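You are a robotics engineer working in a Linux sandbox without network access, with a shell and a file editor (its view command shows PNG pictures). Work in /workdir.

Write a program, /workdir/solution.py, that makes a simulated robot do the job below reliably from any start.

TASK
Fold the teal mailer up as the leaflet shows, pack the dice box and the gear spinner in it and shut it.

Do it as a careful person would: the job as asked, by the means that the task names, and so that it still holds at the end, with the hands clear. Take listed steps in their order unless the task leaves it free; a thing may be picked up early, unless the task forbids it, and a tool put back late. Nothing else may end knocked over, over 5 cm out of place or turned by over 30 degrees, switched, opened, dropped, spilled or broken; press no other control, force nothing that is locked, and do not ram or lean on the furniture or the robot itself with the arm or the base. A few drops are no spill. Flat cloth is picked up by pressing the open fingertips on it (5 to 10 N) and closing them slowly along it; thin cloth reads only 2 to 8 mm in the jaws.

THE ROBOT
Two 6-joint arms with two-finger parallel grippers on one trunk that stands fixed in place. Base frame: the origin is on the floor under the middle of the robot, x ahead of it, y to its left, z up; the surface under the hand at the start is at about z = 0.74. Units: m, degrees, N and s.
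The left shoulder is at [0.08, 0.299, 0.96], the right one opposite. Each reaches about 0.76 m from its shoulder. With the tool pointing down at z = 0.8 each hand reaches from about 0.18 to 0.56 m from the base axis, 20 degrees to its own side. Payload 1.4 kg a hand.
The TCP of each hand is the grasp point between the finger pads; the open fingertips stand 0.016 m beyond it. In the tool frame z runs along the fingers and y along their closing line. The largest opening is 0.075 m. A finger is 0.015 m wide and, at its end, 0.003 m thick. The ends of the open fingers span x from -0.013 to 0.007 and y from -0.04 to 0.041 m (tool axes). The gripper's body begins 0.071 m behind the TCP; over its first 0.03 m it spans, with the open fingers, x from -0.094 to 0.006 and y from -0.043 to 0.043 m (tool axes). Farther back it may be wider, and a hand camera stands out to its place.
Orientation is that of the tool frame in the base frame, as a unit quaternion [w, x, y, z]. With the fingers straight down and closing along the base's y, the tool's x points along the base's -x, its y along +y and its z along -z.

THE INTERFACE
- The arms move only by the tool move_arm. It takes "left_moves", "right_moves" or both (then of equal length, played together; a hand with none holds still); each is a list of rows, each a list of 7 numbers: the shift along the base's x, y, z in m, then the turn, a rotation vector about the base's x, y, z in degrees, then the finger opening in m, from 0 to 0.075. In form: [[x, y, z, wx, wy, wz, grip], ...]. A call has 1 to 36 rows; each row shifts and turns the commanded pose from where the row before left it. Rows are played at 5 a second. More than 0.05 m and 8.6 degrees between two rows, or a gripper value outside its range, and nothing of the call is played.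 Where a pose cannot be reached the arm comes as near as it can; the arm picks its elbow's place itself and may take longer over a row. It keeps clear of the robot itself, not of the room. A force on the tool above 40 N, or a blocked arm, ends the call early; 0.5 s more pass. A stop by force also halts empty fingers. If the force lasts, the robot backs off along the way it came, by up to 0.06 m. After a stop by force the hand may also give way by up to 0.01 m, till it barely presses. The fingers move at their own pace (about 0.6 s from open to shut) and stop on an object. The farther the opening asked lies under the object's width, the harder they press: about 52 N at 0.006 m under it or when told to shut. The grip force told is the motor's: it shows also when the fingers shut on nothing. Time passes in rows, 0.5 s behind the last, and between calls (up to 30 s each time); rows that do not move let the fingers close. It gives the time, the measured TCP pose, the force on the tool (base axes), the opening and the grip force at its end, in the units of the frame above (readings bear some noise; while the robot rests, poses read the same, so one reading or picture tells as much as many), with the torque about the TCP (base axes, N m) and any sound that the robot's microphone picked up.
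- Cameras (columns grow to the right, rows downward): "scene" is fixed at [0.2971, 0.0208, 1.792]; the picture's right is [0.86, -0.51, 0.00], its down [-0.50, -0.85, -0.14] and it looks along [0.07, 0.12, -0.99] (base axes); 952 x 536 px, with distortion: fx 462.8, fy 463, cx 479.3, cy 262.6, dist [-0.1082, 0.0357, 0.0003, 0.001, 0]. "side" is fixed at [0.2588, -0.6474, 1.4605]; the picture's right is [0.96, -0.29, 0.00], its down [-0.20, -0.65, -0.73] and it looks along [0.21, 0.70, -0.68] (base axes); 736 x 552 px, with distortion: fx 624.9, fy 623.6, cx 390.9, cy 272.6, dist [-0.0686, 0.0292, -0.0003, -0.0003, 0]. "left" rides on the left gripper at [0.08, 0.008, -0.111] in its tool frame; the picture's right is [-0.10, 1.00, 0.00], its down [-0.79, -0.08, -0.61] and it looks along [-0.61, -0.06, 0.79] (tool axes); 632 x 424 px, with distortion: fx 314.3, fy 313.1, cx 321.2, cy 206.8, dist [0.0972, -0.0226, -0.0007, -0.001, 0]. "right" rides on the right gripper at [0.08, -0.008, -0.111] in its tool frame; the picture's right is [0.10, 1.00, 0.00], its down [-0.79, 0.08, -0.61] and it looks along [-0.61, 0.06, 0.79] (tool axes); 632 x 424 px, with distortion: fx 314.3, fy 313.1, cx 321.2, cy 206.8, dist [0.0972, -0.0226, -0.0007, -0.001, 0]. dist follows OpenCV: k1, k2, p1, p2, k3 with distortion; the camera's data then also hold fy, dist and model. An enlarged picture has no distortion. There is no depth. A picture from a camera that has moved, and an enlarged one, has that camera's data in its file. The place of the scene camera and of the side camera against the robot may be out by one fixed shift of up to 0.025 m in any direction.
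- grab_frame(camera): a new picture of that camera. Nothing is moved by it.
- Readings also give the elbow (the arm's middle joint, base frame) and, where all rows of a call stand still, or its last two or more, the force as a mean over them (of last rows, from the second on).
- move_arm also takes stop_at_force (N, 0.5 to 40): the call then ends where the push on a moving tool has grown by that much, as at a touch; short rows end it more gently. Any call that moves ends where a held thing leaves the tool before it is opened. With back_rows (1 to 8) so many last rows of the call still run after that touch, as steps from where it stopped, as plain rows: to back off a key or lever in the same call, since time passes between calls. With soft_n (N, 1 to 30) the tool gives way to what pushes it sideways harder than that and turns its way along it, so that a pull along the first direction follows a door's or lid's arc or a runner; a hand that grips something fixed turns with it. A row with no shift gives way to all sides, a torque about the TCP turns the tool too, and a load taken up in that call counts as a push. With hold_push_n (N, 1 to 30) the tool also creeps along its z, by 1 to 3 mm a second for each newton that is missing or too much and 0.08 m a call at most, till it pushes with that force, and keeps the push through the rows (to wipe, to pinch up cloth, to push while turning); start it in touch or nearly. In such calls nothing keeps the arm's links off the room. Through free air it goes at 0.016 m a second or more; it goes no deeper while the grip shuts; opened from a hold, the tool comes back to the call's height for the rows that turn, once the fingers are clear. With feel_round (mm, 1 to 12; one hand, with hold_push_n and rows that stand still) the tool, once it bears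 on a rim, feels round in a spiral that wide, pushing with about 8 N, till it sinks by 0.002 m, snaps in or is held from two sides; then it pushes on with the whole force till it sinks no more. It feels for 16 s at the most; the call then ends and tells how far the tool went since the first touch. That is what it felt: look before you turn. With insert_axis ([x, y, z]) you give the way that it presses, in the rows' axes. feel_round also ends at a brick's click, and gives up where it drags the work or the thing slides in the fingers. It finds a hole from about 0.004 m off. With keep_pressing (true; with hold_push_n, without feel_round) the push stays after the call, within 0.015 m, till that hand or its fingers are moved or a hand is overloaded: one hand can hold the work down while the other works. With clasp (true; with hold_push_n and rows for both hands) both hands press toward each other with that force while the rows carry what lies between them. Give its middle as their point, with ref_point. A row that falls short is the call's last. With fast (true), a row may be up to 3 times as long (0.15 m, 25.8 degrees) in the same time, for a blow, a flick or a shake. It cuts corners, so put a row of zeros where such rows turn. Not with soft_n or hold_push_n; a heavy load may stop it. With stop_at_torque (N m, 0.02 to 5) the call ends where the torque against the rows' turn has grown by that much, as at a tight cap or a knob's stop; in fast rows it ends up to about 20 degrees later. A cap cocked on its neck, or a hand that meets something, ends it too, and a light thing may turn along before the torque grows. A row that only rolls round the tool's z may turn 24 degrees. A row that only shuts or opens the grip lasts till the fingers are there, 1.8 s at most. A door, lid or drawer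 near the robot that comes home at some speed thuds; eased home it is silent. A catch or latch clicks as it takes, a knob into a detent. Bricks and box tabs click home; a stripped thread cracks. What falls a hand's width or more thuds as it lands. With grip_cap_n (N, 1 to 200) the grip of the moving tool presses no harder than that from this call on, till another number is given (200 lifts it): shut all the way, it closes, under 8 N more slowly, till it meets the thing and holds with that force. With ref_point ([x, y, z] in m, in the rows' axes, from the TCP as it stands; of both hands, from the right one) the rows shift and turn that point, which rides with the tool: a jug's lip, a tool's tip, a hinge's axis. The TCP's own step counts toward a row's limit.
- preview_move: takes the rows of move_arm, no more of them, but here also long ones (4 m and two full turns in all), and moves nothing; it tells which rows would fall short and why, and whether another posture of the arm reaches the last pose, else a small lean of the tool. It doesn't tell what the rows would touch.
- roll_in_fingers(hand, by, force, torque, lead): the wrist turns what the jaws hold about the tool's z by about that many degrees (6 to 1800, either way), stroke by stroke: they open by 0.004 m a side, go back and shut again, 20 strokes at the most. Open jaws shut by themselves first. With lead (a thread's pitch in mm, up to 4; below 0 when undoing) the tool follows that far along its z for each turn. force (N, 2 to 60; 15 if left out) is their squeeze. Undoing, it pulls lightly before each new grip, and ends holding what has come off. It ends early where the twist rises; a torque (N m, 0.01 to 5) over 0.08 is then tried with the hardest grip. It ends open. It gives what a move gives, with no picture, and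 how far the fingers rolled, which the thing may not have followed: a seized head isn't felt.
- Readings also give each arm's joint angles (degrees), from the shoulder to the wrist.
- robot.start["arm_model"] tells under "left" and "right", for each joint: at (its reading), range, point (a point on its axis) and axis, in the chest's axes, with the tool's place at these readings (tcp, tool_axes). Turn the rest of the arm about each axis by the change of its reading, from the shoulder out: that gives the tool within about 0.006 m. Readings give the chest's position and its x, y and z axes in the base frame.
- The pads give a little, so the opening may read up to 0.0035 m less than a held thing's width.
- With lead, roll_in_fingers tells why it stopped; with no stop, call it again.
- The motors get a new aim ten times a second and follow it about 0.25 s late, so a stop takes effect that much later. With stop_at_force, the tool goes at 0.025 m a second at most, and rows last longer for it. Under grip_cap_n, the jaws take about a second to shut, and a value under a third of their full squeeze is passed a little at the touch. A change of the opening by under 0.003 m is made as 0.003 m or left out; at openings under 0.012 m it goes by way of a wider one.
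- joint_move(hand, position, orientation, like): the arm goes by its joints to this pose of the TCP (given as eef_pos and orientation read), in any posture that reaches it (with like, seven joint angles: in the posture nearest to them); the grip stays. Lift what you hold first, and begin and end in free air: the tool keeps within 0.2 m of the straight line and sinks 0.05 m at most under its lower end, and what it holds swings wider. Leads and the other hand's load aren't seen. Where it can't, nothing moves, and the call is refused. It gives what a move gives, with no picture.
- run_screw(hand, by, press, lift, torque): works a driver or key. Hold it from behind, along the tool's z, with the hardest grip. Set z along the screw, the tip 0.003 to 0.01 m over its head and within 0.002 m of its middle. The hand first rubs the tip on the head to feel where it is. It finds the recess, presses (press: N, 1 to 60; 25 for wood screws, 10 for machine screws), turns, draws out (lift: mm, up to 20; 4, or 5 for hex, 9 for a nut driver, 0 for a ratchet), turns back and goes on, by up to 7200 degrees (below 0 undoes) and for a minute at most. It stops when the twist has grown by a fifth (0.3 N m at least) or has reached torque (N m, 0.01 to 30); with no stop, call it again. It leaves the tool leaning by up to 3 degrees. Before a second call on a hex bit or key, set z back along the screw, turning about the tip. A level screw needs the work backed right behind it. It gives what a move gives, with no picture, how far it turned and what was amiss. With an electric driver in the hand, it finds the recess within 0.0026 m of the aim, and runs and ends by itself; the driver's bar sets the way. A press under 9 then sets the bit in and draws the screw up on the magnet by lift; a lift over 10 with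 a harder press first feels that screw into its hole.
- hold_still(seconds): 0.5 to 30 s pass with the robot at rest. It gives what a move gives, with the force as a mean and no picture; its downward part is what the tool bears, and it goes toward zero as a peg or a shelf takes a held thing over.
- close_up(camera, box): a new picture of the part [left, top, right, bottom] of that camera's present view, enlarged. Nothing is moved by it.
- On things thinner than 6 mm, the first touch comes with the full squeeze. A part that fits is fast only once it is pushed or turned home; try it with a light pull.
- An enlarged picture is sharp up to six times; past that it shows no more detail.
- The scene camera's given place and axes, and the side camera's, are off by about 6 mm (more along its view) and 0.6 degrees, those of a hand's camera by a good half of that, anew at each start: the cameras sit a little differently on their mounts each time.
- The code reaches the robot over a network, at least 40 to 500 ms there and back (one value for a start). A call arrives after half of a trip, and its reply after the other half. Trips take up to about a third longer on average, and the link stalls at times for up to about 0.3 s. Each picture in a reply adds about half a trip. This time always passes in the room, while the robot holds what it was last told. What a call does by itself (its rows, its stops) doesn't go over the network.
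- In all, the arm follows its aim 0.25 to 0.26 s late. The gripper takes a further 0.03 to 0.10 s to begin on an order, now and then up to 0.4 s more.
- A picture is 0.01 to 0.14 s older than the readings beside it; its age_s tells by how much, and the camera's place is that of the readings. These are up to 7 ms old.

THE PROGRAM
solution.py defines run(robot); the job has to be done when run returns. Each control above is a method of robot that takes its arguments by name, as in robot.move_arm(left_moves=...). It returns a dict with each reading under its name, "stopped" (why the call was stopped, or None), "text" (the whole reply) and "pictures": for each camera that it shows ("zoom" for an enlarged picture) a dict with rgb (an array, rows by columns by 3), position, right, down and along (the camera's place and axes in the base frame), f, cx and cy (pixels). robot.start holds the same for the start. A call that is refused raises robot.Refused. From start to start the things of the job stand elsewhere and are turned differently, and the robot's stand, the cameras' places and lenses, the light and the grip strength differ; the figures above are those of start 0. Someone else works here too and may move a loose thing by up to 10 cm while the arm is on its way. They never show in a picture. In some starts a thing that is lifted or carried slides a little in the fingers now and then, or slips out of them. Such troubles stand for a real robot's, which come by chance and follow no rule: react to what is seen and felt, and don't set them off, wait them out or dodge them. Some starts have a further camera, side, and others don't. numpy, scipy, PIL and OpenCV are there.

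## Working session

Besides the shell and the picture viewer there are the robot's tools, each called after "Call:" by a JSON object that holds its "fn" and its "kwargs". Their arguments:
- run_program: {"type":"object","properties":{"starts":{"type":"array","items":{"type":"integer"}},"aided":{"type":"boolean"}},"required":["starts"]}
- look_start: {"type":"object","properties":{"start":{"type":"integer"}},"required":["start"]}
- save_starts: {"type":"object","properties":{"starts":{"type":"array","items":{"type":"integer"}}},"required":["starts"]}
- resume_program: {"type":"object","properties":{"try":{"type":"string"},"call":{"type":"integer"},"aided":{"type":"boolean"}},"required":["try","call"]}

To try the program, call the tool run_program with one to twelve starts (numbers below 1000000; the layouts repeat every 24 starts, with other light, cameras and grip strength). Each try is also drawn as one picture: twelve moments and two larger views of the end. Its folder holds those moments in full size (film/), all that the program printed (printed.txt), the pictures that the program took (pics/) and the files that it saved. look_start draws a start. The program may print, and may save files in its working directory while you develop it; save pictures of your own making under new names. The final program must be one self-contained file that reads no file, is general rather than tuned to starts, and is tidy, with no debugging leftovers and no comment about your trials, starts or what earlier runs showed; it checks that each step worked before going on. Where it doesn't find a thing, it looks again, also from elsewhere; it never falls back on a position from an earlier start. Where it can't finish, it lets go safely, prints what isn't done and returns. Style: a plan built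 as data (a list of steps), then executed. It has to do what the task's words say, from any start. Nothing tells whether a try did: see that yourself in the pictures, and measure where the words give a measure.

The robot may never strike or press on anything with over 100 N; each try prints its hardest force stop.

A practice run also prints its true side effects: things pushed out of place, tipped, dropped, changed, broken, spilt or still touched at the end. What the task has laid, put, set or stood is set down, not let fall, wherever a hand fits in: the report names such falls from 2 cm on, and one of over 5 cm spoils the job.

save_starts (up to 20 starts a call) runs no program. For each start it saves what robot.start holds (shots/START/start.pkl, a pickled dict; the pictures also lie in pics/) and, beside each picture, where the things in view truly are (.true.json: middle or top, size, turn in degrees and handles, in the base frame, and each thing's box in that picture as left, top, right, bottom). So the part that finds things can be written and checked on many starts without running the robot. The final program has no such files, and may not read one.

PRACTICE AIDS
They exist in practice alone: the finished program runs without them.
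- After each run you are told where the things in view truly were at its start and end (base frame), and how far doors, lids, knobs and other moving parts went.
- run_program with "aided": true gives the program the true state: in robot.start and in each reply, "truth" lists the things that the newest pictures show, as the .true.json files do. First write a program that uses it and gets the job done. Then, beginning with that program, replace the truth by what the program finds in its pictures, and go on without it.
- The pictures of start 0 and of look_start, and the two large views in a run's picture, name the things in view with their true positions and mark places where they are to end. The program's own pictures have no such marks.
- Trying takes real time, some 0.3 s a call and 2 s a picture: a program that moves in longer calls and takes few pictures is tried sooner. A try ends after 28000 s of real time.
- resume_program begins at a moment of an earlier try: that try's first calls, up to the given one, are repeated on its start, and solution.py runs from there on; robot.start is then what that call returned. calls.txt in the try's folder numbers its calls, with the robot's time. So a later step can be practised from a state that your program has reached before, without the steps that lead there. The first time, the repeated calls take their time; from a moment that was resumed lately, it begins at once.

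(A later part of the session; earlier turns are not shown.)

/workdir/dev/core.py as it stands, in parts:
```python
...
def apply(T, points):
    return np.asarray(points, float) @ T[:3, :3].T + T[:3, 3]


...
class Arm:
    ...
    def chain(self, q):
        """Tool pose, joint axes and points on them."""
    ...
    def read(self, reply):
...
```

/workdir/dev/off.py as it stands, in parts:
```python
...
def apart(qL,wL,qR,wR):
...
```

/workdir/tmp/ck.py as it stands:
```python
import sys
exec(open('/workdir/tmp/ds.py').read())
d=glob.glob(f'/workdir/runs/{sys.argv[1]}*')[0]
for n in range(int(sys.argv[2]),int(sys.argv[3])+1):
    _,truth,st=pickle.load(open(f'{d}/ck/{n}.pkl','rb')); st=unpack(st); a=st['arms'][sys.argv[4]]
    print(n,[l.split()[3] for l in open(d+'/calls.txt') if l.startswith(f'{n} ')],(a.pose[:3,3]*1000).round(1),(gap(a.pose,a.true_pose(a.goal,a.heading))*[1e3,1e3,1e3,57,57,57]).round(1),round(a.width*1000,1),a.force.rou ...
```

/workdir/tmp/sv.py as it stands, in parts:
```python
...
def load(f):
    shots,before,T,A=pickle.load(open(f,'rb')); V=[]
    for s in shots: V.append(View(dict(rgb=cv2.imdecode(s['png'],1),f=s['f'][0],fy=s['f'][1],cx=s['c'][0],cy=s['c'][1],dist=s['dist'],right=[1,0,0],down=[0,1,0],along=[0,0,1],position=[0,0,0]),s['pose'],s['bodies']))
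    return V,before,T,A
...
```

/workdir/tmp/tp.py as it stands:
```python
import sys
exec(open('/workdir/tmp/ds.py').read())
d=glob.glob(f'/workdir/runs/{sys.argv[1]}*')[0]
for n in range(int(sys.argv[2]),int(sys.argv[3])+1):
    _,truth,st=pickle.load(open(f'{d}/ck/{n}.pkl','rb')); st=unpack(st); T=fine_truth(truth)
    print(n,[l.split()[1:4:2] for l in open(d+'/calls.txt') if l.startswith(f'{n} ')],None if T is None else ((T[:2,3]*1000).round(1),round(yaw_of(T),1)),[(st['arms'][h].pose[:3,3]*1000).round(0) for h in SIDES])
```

View /workdir/tmp/a.png

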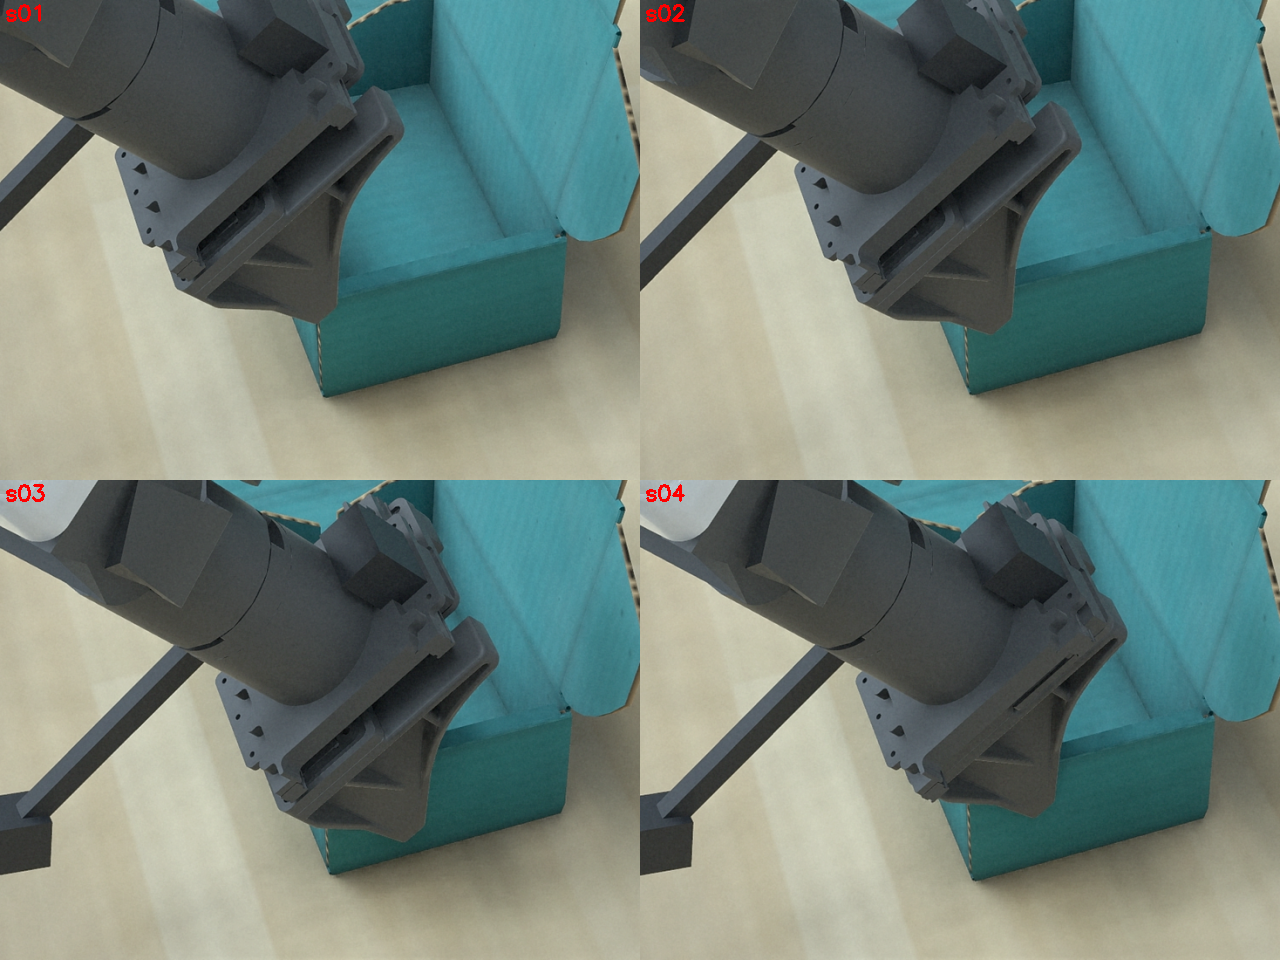

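```bash
cd /workdir && grep -h "leant" runs/*/log.txt | cut -c1-150 | sort | uniq -c | head -20; grep -l leant runs/*/log.txt; python3 tmp/tp.py 054 378 384;  python3 tmp/ck.py 054 378 384 left; cat dev/off.py | cut -c1-220 | head -110
```

```text
      1    !! 331 move_arm  left hand out of reach, approached as far as the arm can: row 12 (row 12: the arm would meet the other arm; short by 0.001 m and 5
      1    !! 332 move_arm  left hand out of reach, approached as far as the arm can: row 1 (row 1: the arm would meet the other arm; short by 0.012 m and 3.0
      1    !! 333 move_arm  left hand out of reach, approached as far as the arm can: row 3 (row 3: the arm would meet the other arm; short by 0.012 m and 8.0
      1    !! 334 move_arm  right hand out of reach, approached as far as the arm can: row 1 (row 1: the arm would meet the other arm; short by 0.024 m and 4.
      1    !! 382 move_arm  the left forearm leant on something, up to 8 N
runs/044_start22/log.txt
runs/054_start0/log.txt
378 [['597.4', 'close_up']] (array([428.,   5.]), np.float64(-87.1)) [array([ 347.,  256., 1047.]), array([ 349., -257., 1046.])]
379 [['602.7', 'move_arm']] (array([427.7,   5.7]), np.float64(-88.1)) [array([392., 178., 767.]), array([ 349., -257., 1046.])]
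380 [['604.3', 'move_arm']] (array([427.8,   5.6]), np.float64(-88.0)) [array([390., 180., 757.]), array([ 349., -257., 1046.])]
381 [['610.7', 'move_arm']] (array([427.8,   6. ]), np.float64(-87.9)) [array([389., 182., 757.]), array([ 349., -257., 1046.])]
382 [['612.6', 'move_arm']] (array([431.8,  -1. ]), np.float64(-89.1)) [array([396., 168., 769.]), array([ 349., -257., 1046.])]
383 [['615.2', 'move_arm']] (array([432.7,  -3.3]), np.float64(-88.8)) [array([391., 177., 805.]), array([ 349., -257., 1046.])]
384 [['618.0', 'move_arm']] (array([432.8,  -3.4]), np.float64(-89.1)) [array([ 347.,  257., 1045.]), array([ 349., -257., 1047.])]
378 ['close_up'] [ 346.7  256.  1047. ] [ 0.3  0.6  0.4  0.1  0.  -0.1] 74.5 [-0. -0.  0.]
379 ['move_arm'] [392.2 178.5 767.5] [ 1.1  0.7  0.6 -0.2 -0.  -0.2] 74.5 [ 1. -1.  2.]
380 ['move_arm'] [390.1 180.4 756.6] [-1.   2.7 -3.3  1.6  0.1 -0.6] 74.2 [-0. -3. 20.]
381 ['move_arm'] [389.4 181.8 756.6] [-1.6  5.2 -3.3  1.6  0.4 -0.6] 63.2 [-0.  1. 20.]
382 ['move_arm'] [396.1 168.2 768.9] [ 6.7 -0.5 -1.7  0.1 -1.  -0.4] 54.5 [ 1.  3. 19.]
383 ['move_arm'] [390.9 177.  804.5] [-0.4  0.3 -2.1  0.   0.1 -0.3] 74.5 [ 2. -1. -1.]
384 ['move_arm'] [ 346.6  257.3 1044.6] [ 0.   1.8 -1.6  0.2  0.2  0. ] 74.5 [-2. -2. -2.]
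# offline harness: exec this, then use start()/ck()
__name__='offline'
import sys,time
for f in('core','model','sim','see','job','steps','items','plan'): exec(compile(open(f'/workdir/dev/{f}.py').read(),f,'exec'))
np.set_printoptions(precision=3,suppress=True,linewidth=200)
Arm.ERROR_MEAN=Arm.ERROR_MEAN*0
def short(n): return ''.join(w[0] for w in n.split()) if ' ' in n else n
def show(a): return ' '.join(f'{short(k)}={v:.0f}' for k,v in a.items() if abs(v)>1.5)
class Off(Job):
    err=np.zeros(3); quiet=False; marks=None
    def see(s,*a,**k):
        T=s.robot.pose; yaw=np.degrees(np.arctan2(T[1,0],T[0,0])); e=s.err*np.random.randn(3)
        s.pose=frame(turn([0,0,yaw+e[2]]),[*(T[:2,3]+e[:2]*MM),TABLE]); s.angles=s.robot.angles
    def note(s,tag):
        r=s.robot; D=inverse(s.pose)@r.pose; s.marks=(s.marks or {})|{tag:len(r.frames)}
        if not s.quiet: print(f'[{len(r.frames)}] {tag}: {show(r.angles)} | d{(D[:3,3]/MM).round(0)} {turn_of(D[:3,:3]).round(0)} R{s.where(1).round(0)} L{s.where(-1).round(0)}\n      ',r.contacts().replace('right ','r')
    def trace(s,p,goal,angle):
        v=s.where(p.side,p.point)-p.hinge
        if not s.quiet: print(f'{goal:.0f}>{angle:.0f} f{p.force:.1f} r{np.linalg.norm(np.cross(v,p.axis)):.0f}',end='; ')
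    def rows(s,arm,poses,grips,loads):
        r=Job.rows(s,arm,poses,grips,loads); m=np.degrees(np.minimum(arm.goal-arm.limits[:,0],arm.limits[:,1]-arm.goal))
        if m.min()<6 and not s.quiet: print('   near limit',arm.side,np.degrees(arm.goal).round(0))
        return r
def _rows_to(s,arm,q,grip):
    r=Job.rows_to(s,arm,q,grip); P=apply(arm.aim,np.array([[85,0,-118],[0,0,16],[-94,43,-80],[-94,-43,-80],[0,60,-70],[0,-60,-70]])*MM)
    c=(np.linalg.norm(np.maximum(P[:,[0,2]]-[.165,.86],0),axis=1)-[.027,0,0,0,0,0]).min(); s.body=min(getattr(s,'body',9),c); return r
Off.rows_to=_rows_to
_note=Off.note
def _n(s,tag):
    if getattr(s,'body',9)<.025 and not s.quiet: print('   BODY margin',round(s.body*1000))
    s.body=9; _note(s,tag)
Off.note=_n
def place(x,y,yaw): return frame(turn([0,0,yaw]),[x,y,TABLE])
def start(**k):
    j=Off(Sim(**k)); j.see(); j.do({1:[REST],-1:[REST]},.3); j.robot.frames=[]; j.robot.touch={}; return j
def film(j,a=0,b=None,**k):
    g=lambda x:(j.marks or {}).get(x,0) if isinstance(x,str) else x
    j.robot.strip('/workdir/tmp/a.png',max(0,g(a)-1),g(b),**k)
class Dry(Job):
    "kinematics only: margins of the aims to joint limits and body"
    def __init__(s,pose,angles={}):
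        st=pickle.load(open('/workdir/shots/22/start.pkl','rb')); s.arms={h:Arm(st,h) for h in SIDES}; s.pose=place(*pose); s.angles={c:angles.get(c,0) for c in CREASES}; s.m={}; s.tag='0'
        for h,sg in(('left',1),('right',-1)): a=s.arms[h]; a.aim=frame(np.diag([-1.,1,-1]),[.3,sg*.33,.95]); a.q=a.goal=a.solve(a.aim,a.q0,200)[0]
        P=s.pose; s.pose=place(.42,0,-90); s.do({1:[REST],-1:[REST]}); s.m={}; s.pose=P
    def rows_to(s,arm,q,grip):
        r=_rows_to(s,arm,q,grip); m=np.degrees(np.minimum(q-arm.limits[:,0],arm.limits[:,1]-q)); k=arm.side[0]
        for key,v in[(k+str(j+1),m[j]) for j in range(6)]+[('body',s.body*1000)]:
            if v<s.m.get(key,(999,))[0]: s.m[key]=(v,s.tag)
        s.body=9; return r
    def play(s,rows,**k):
        for h in rows: a=s.arms[h]; a.q=a.goal.copy(); a.width=max(a.grip,.003) if a.grip!=.045 else .064; a.reading=a.chain(a.q)[0]
        return True
    def call(s,*a,**k): pass
    def see(s,*a,**k): pass
    def settle(s,*a,**k): pass
    def trace(s,*a): pass
    def note(s,tag): s.tag=tag
def dry(f,pose,angles={},lim=15):
    j=Dry(pose,angles)
    try: f(j); e=''
    except Trouble as x: e=f'OUT after {j.tag}: {x}'
    print(pose,' '.join(f'{k}:{v:.0f}>{t}' for k,(v,t) in j.m.items() if v<(30 if k in('body','apart') else lim)),e)
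_G={}
def apart(qL,wL,qR,wR):
    "least distance (mm) between the two arms' hulls"
    if not _G:
        s=Sim(); _G.update(s=s,L=[s.m.geom(n).id for n in s.meshes if n[:2]=='L.'],R=[s.m.geom(n).id for n in s.meshes if n[:2]=='R.'])
    s=_G['s']; d=s.d
    for h,q,w in(('left',qL,wL),('right',qR,wR)): d.qpos[s.qa[h]]=q; d.qpos[s.fa[h]]=w/2
    mujoco.mj_kinematics(s.m,d); best=(99,'')
    for a in _G['L']:
        for b in _G['R']:
            if np.linalg.norm(d.geom_xpos[a]-d.geom_xpos[b])-s.m.geom_rbound[a]-s.m.geom_rbound[b]<best[0]/1000:
                x=mujoco.mj_geomDistance(s.m,d,a,b,.099,None)*1000
                if x<best[0] and x!=0: best=(x,s.m.geom(a).name+'~'+s.m.geom(b).name)
    return best
def _track(cls):
    old_rows,old_play=cls.rows_to,cls.play
    def rows_to(s,arm,q,grip):
        r=old_rows(s,arm,q,grip); s.__dict__.setdefault('tr',{}).setdefault(arm.side,[]).extend([(q.copy(),grip)]*len(r)); return r
    def play(s,rows,**k):
        tr=s.__dict__.pop('tr',{}); last=s.__dict__.setdefault('lastq',{h:(a.q,a.grip) for h,a in s.arms.items()})
        for i in range(max(len(v) for v in tr.values())):
            for h,v in tr.items(): last[h]=v[min(i,len(v)-1)]
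            x=apart(*last['left'],*last['right'])
            if cls is Dry:
                if x[0]<s.m.get('apart',(999,))[0]: s.m['apart']=(x[0],s.tag+'/'+x[1])
            else: s.near=min(getattr(s,'near',(99,'')),x)
        return old_play(s,rows,**k)
    cls.rows_to,cls.play=rows_to,play
_track(Dry); _track(Off)
_note2=Off.note
def _n2(s,tag):
    if getattr(s,'near',(99,))[0]<25 and not s.quiet: print(f'   APART {s.near[0]:.0f} {s.near[1]}')
    s.near=(99,''); _note2(s,tag)
Off.note=_n2
BOX={'front':89,'back':89,'lid':-10,**{f'{h} {k}':90 for h in SIDES for k in('front ear','back ear','outer','top','inner')}}
def box(pose=(.42,0,-90),angles={},**k):
    "assembled box with captured walls"
    global show
    r=Sim(pose=pose,angles={**BOX,**angles},latched=SIDES,**k)
    for n in('front','back'): jn=r.m.joint(n); r.m.qpos_spring[jn.qposadr[0]]=np.radians(89); jn.stiffness[0]=8; r.m.dof_damping[jn.dofadr[0]]=.05; r.locked.add(n)
    show=lambda a:' '.join(f'{short(k)}={v:.0f}' for k,v in a.items() if k in('lid','tuck') or 'wing' in k)
    def contacts(least=.3):
        t=' '.join(f'{k}:{v:.1f}' for k,v in sorted(r.touch.items()) if v>least and 'ear~' not in k and not('.' in k and v>20 and('inner' in k or 'outer' in k))); r.touch={}; return t
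    r.contacts=contacts
    j=Off(r); j.see(); j.do({1:[REST],-1:[REST]},.3); r.frames=[]; r.touch={}; return j
```

```bash
cd /workdir && cat > tmp/nr.py <<'E'
import sys,glob
exec(open('/workdir/dev/off.py').read())
def unpack(o):
    if isinstance(o,dict) and '__cls' in o:
        c=globals().get(o['__cls'],Job); x=c.__new__(c); x.__dict__.update(unpack(o['d'])); return x
    if isinstance(o,dict): return {k:unpack(v) for k,v in o.items()}
    if isinstance(o,(list,tuple)): return type(o)(unpack(v) for v in o)
    return o
d=glob.glob(f'/workdir/runs/{sys.argv[1]}*')[0]
for n in range(int(sys.argv[2]),int(sys.argv[3])+1):
    _,truth,st=pickle.load(open(f'{d}/ck/{n}.pkl','rb')); st=unpack(st); L,R=st['arms']['left'],st['arms']['right']
    a=st['arms'][sys.argv[4]]; T,ax,P=a.chain(a.q)
    print(n,np.degrees(a.q).round(0),apart(L.q,L.width,R.q,R.width),(P[2:]*1000).round(0).tolist(),(apply(a.pose,[.08,0,-.111])*1000).round(0))
print(np.degrees(a.limits).round(0).tolist())
E
python3 tmp/nr.py 054 380 383 left; python3 tmp/nr.py 054 317 320 right
```

```text
380 [ 18.  34. 114.  20.  92.  22.] (99, '') [[221.0, 247.0, 1177.0], [392.0, 191.0, 1000.0], [442.0, 174.0, 936.0], [412.0, 185.0, 893.0]] [292. 180. 852.]
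381 [ 18.  34. 114.  21.  92.  22.] (99, '') [[221.0, 248.0, 1177.0], [393.0, 193.0, 1000.0], [443.0, 177.0, 935.0], [413.0, 188.0, 893.0]] [292. 182. 852.]
382 [ 30.  44.  96.  42. 116.  33.] (99, '') [[237.0, 198.0, 1148.0], [414.0, 96.0, 1000.0], [446.0, 78.0, 924.0], [418.0, 112.0, 894.0]] [298. 125. 854.]
383 [ 19.  28. 110.  31.  94.  23.] (99, '') [[197.0, 252.0, 1192.0], [395.0, 183.0, 1051.0], [444.0, 165.0, 985.0], [414.0, 178.0, 943.0]] [293. 173. 900.]
[[-148.0, 173.0], [-88.0, 118.0], [2.0, 175.0], [-88.0, 88.0], [2.0, 178.0], [-118.0, 118.0]]
317 [ 18.  35. 112.  21.  90.  20.] (99, '') [[223.0, -246.0, 1176.0], [396.0, -189.0, 1001.0], [447.0, -172.0, 936.0], [417.0, -182.0, 894.0]] [ 296. -182.  852.]
318 [ 18.  35. 112.  21.  90.  19.] (99, '') [[224.0, -247.0, 1176.0], [397.0, -190.0, 1001.0], [447.0, -174.0, 936.0], [417.0, -183.0, 894.0]] [ 295. -183.  852.]
319 [ 30.  44.  96.  42. 114.  30.] (99, '') [[235.0, -198.0, 1150.0], [410.0, -95.0, 1000.0], [442.0, -77.0, 925.0], [414.0, -110.0, 894.0]] [ 294. -129.  856.]
320 [ 20.  29. 108.  32.  92.  21.] (99, '') [[198.0, -251.0, 1191.0], [397.0, -180.0, 1053.0], [447.0, -162.0, 988.0], [417.0, -174.0, 946.0]] [ 296. -174.  902.]
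[[-148.0, 173.0], [-88.0, 118.0], [2.0, 175.0], [-88.0, 88.0], [2.0, 178.0], [-118.0, 118.0]]
```

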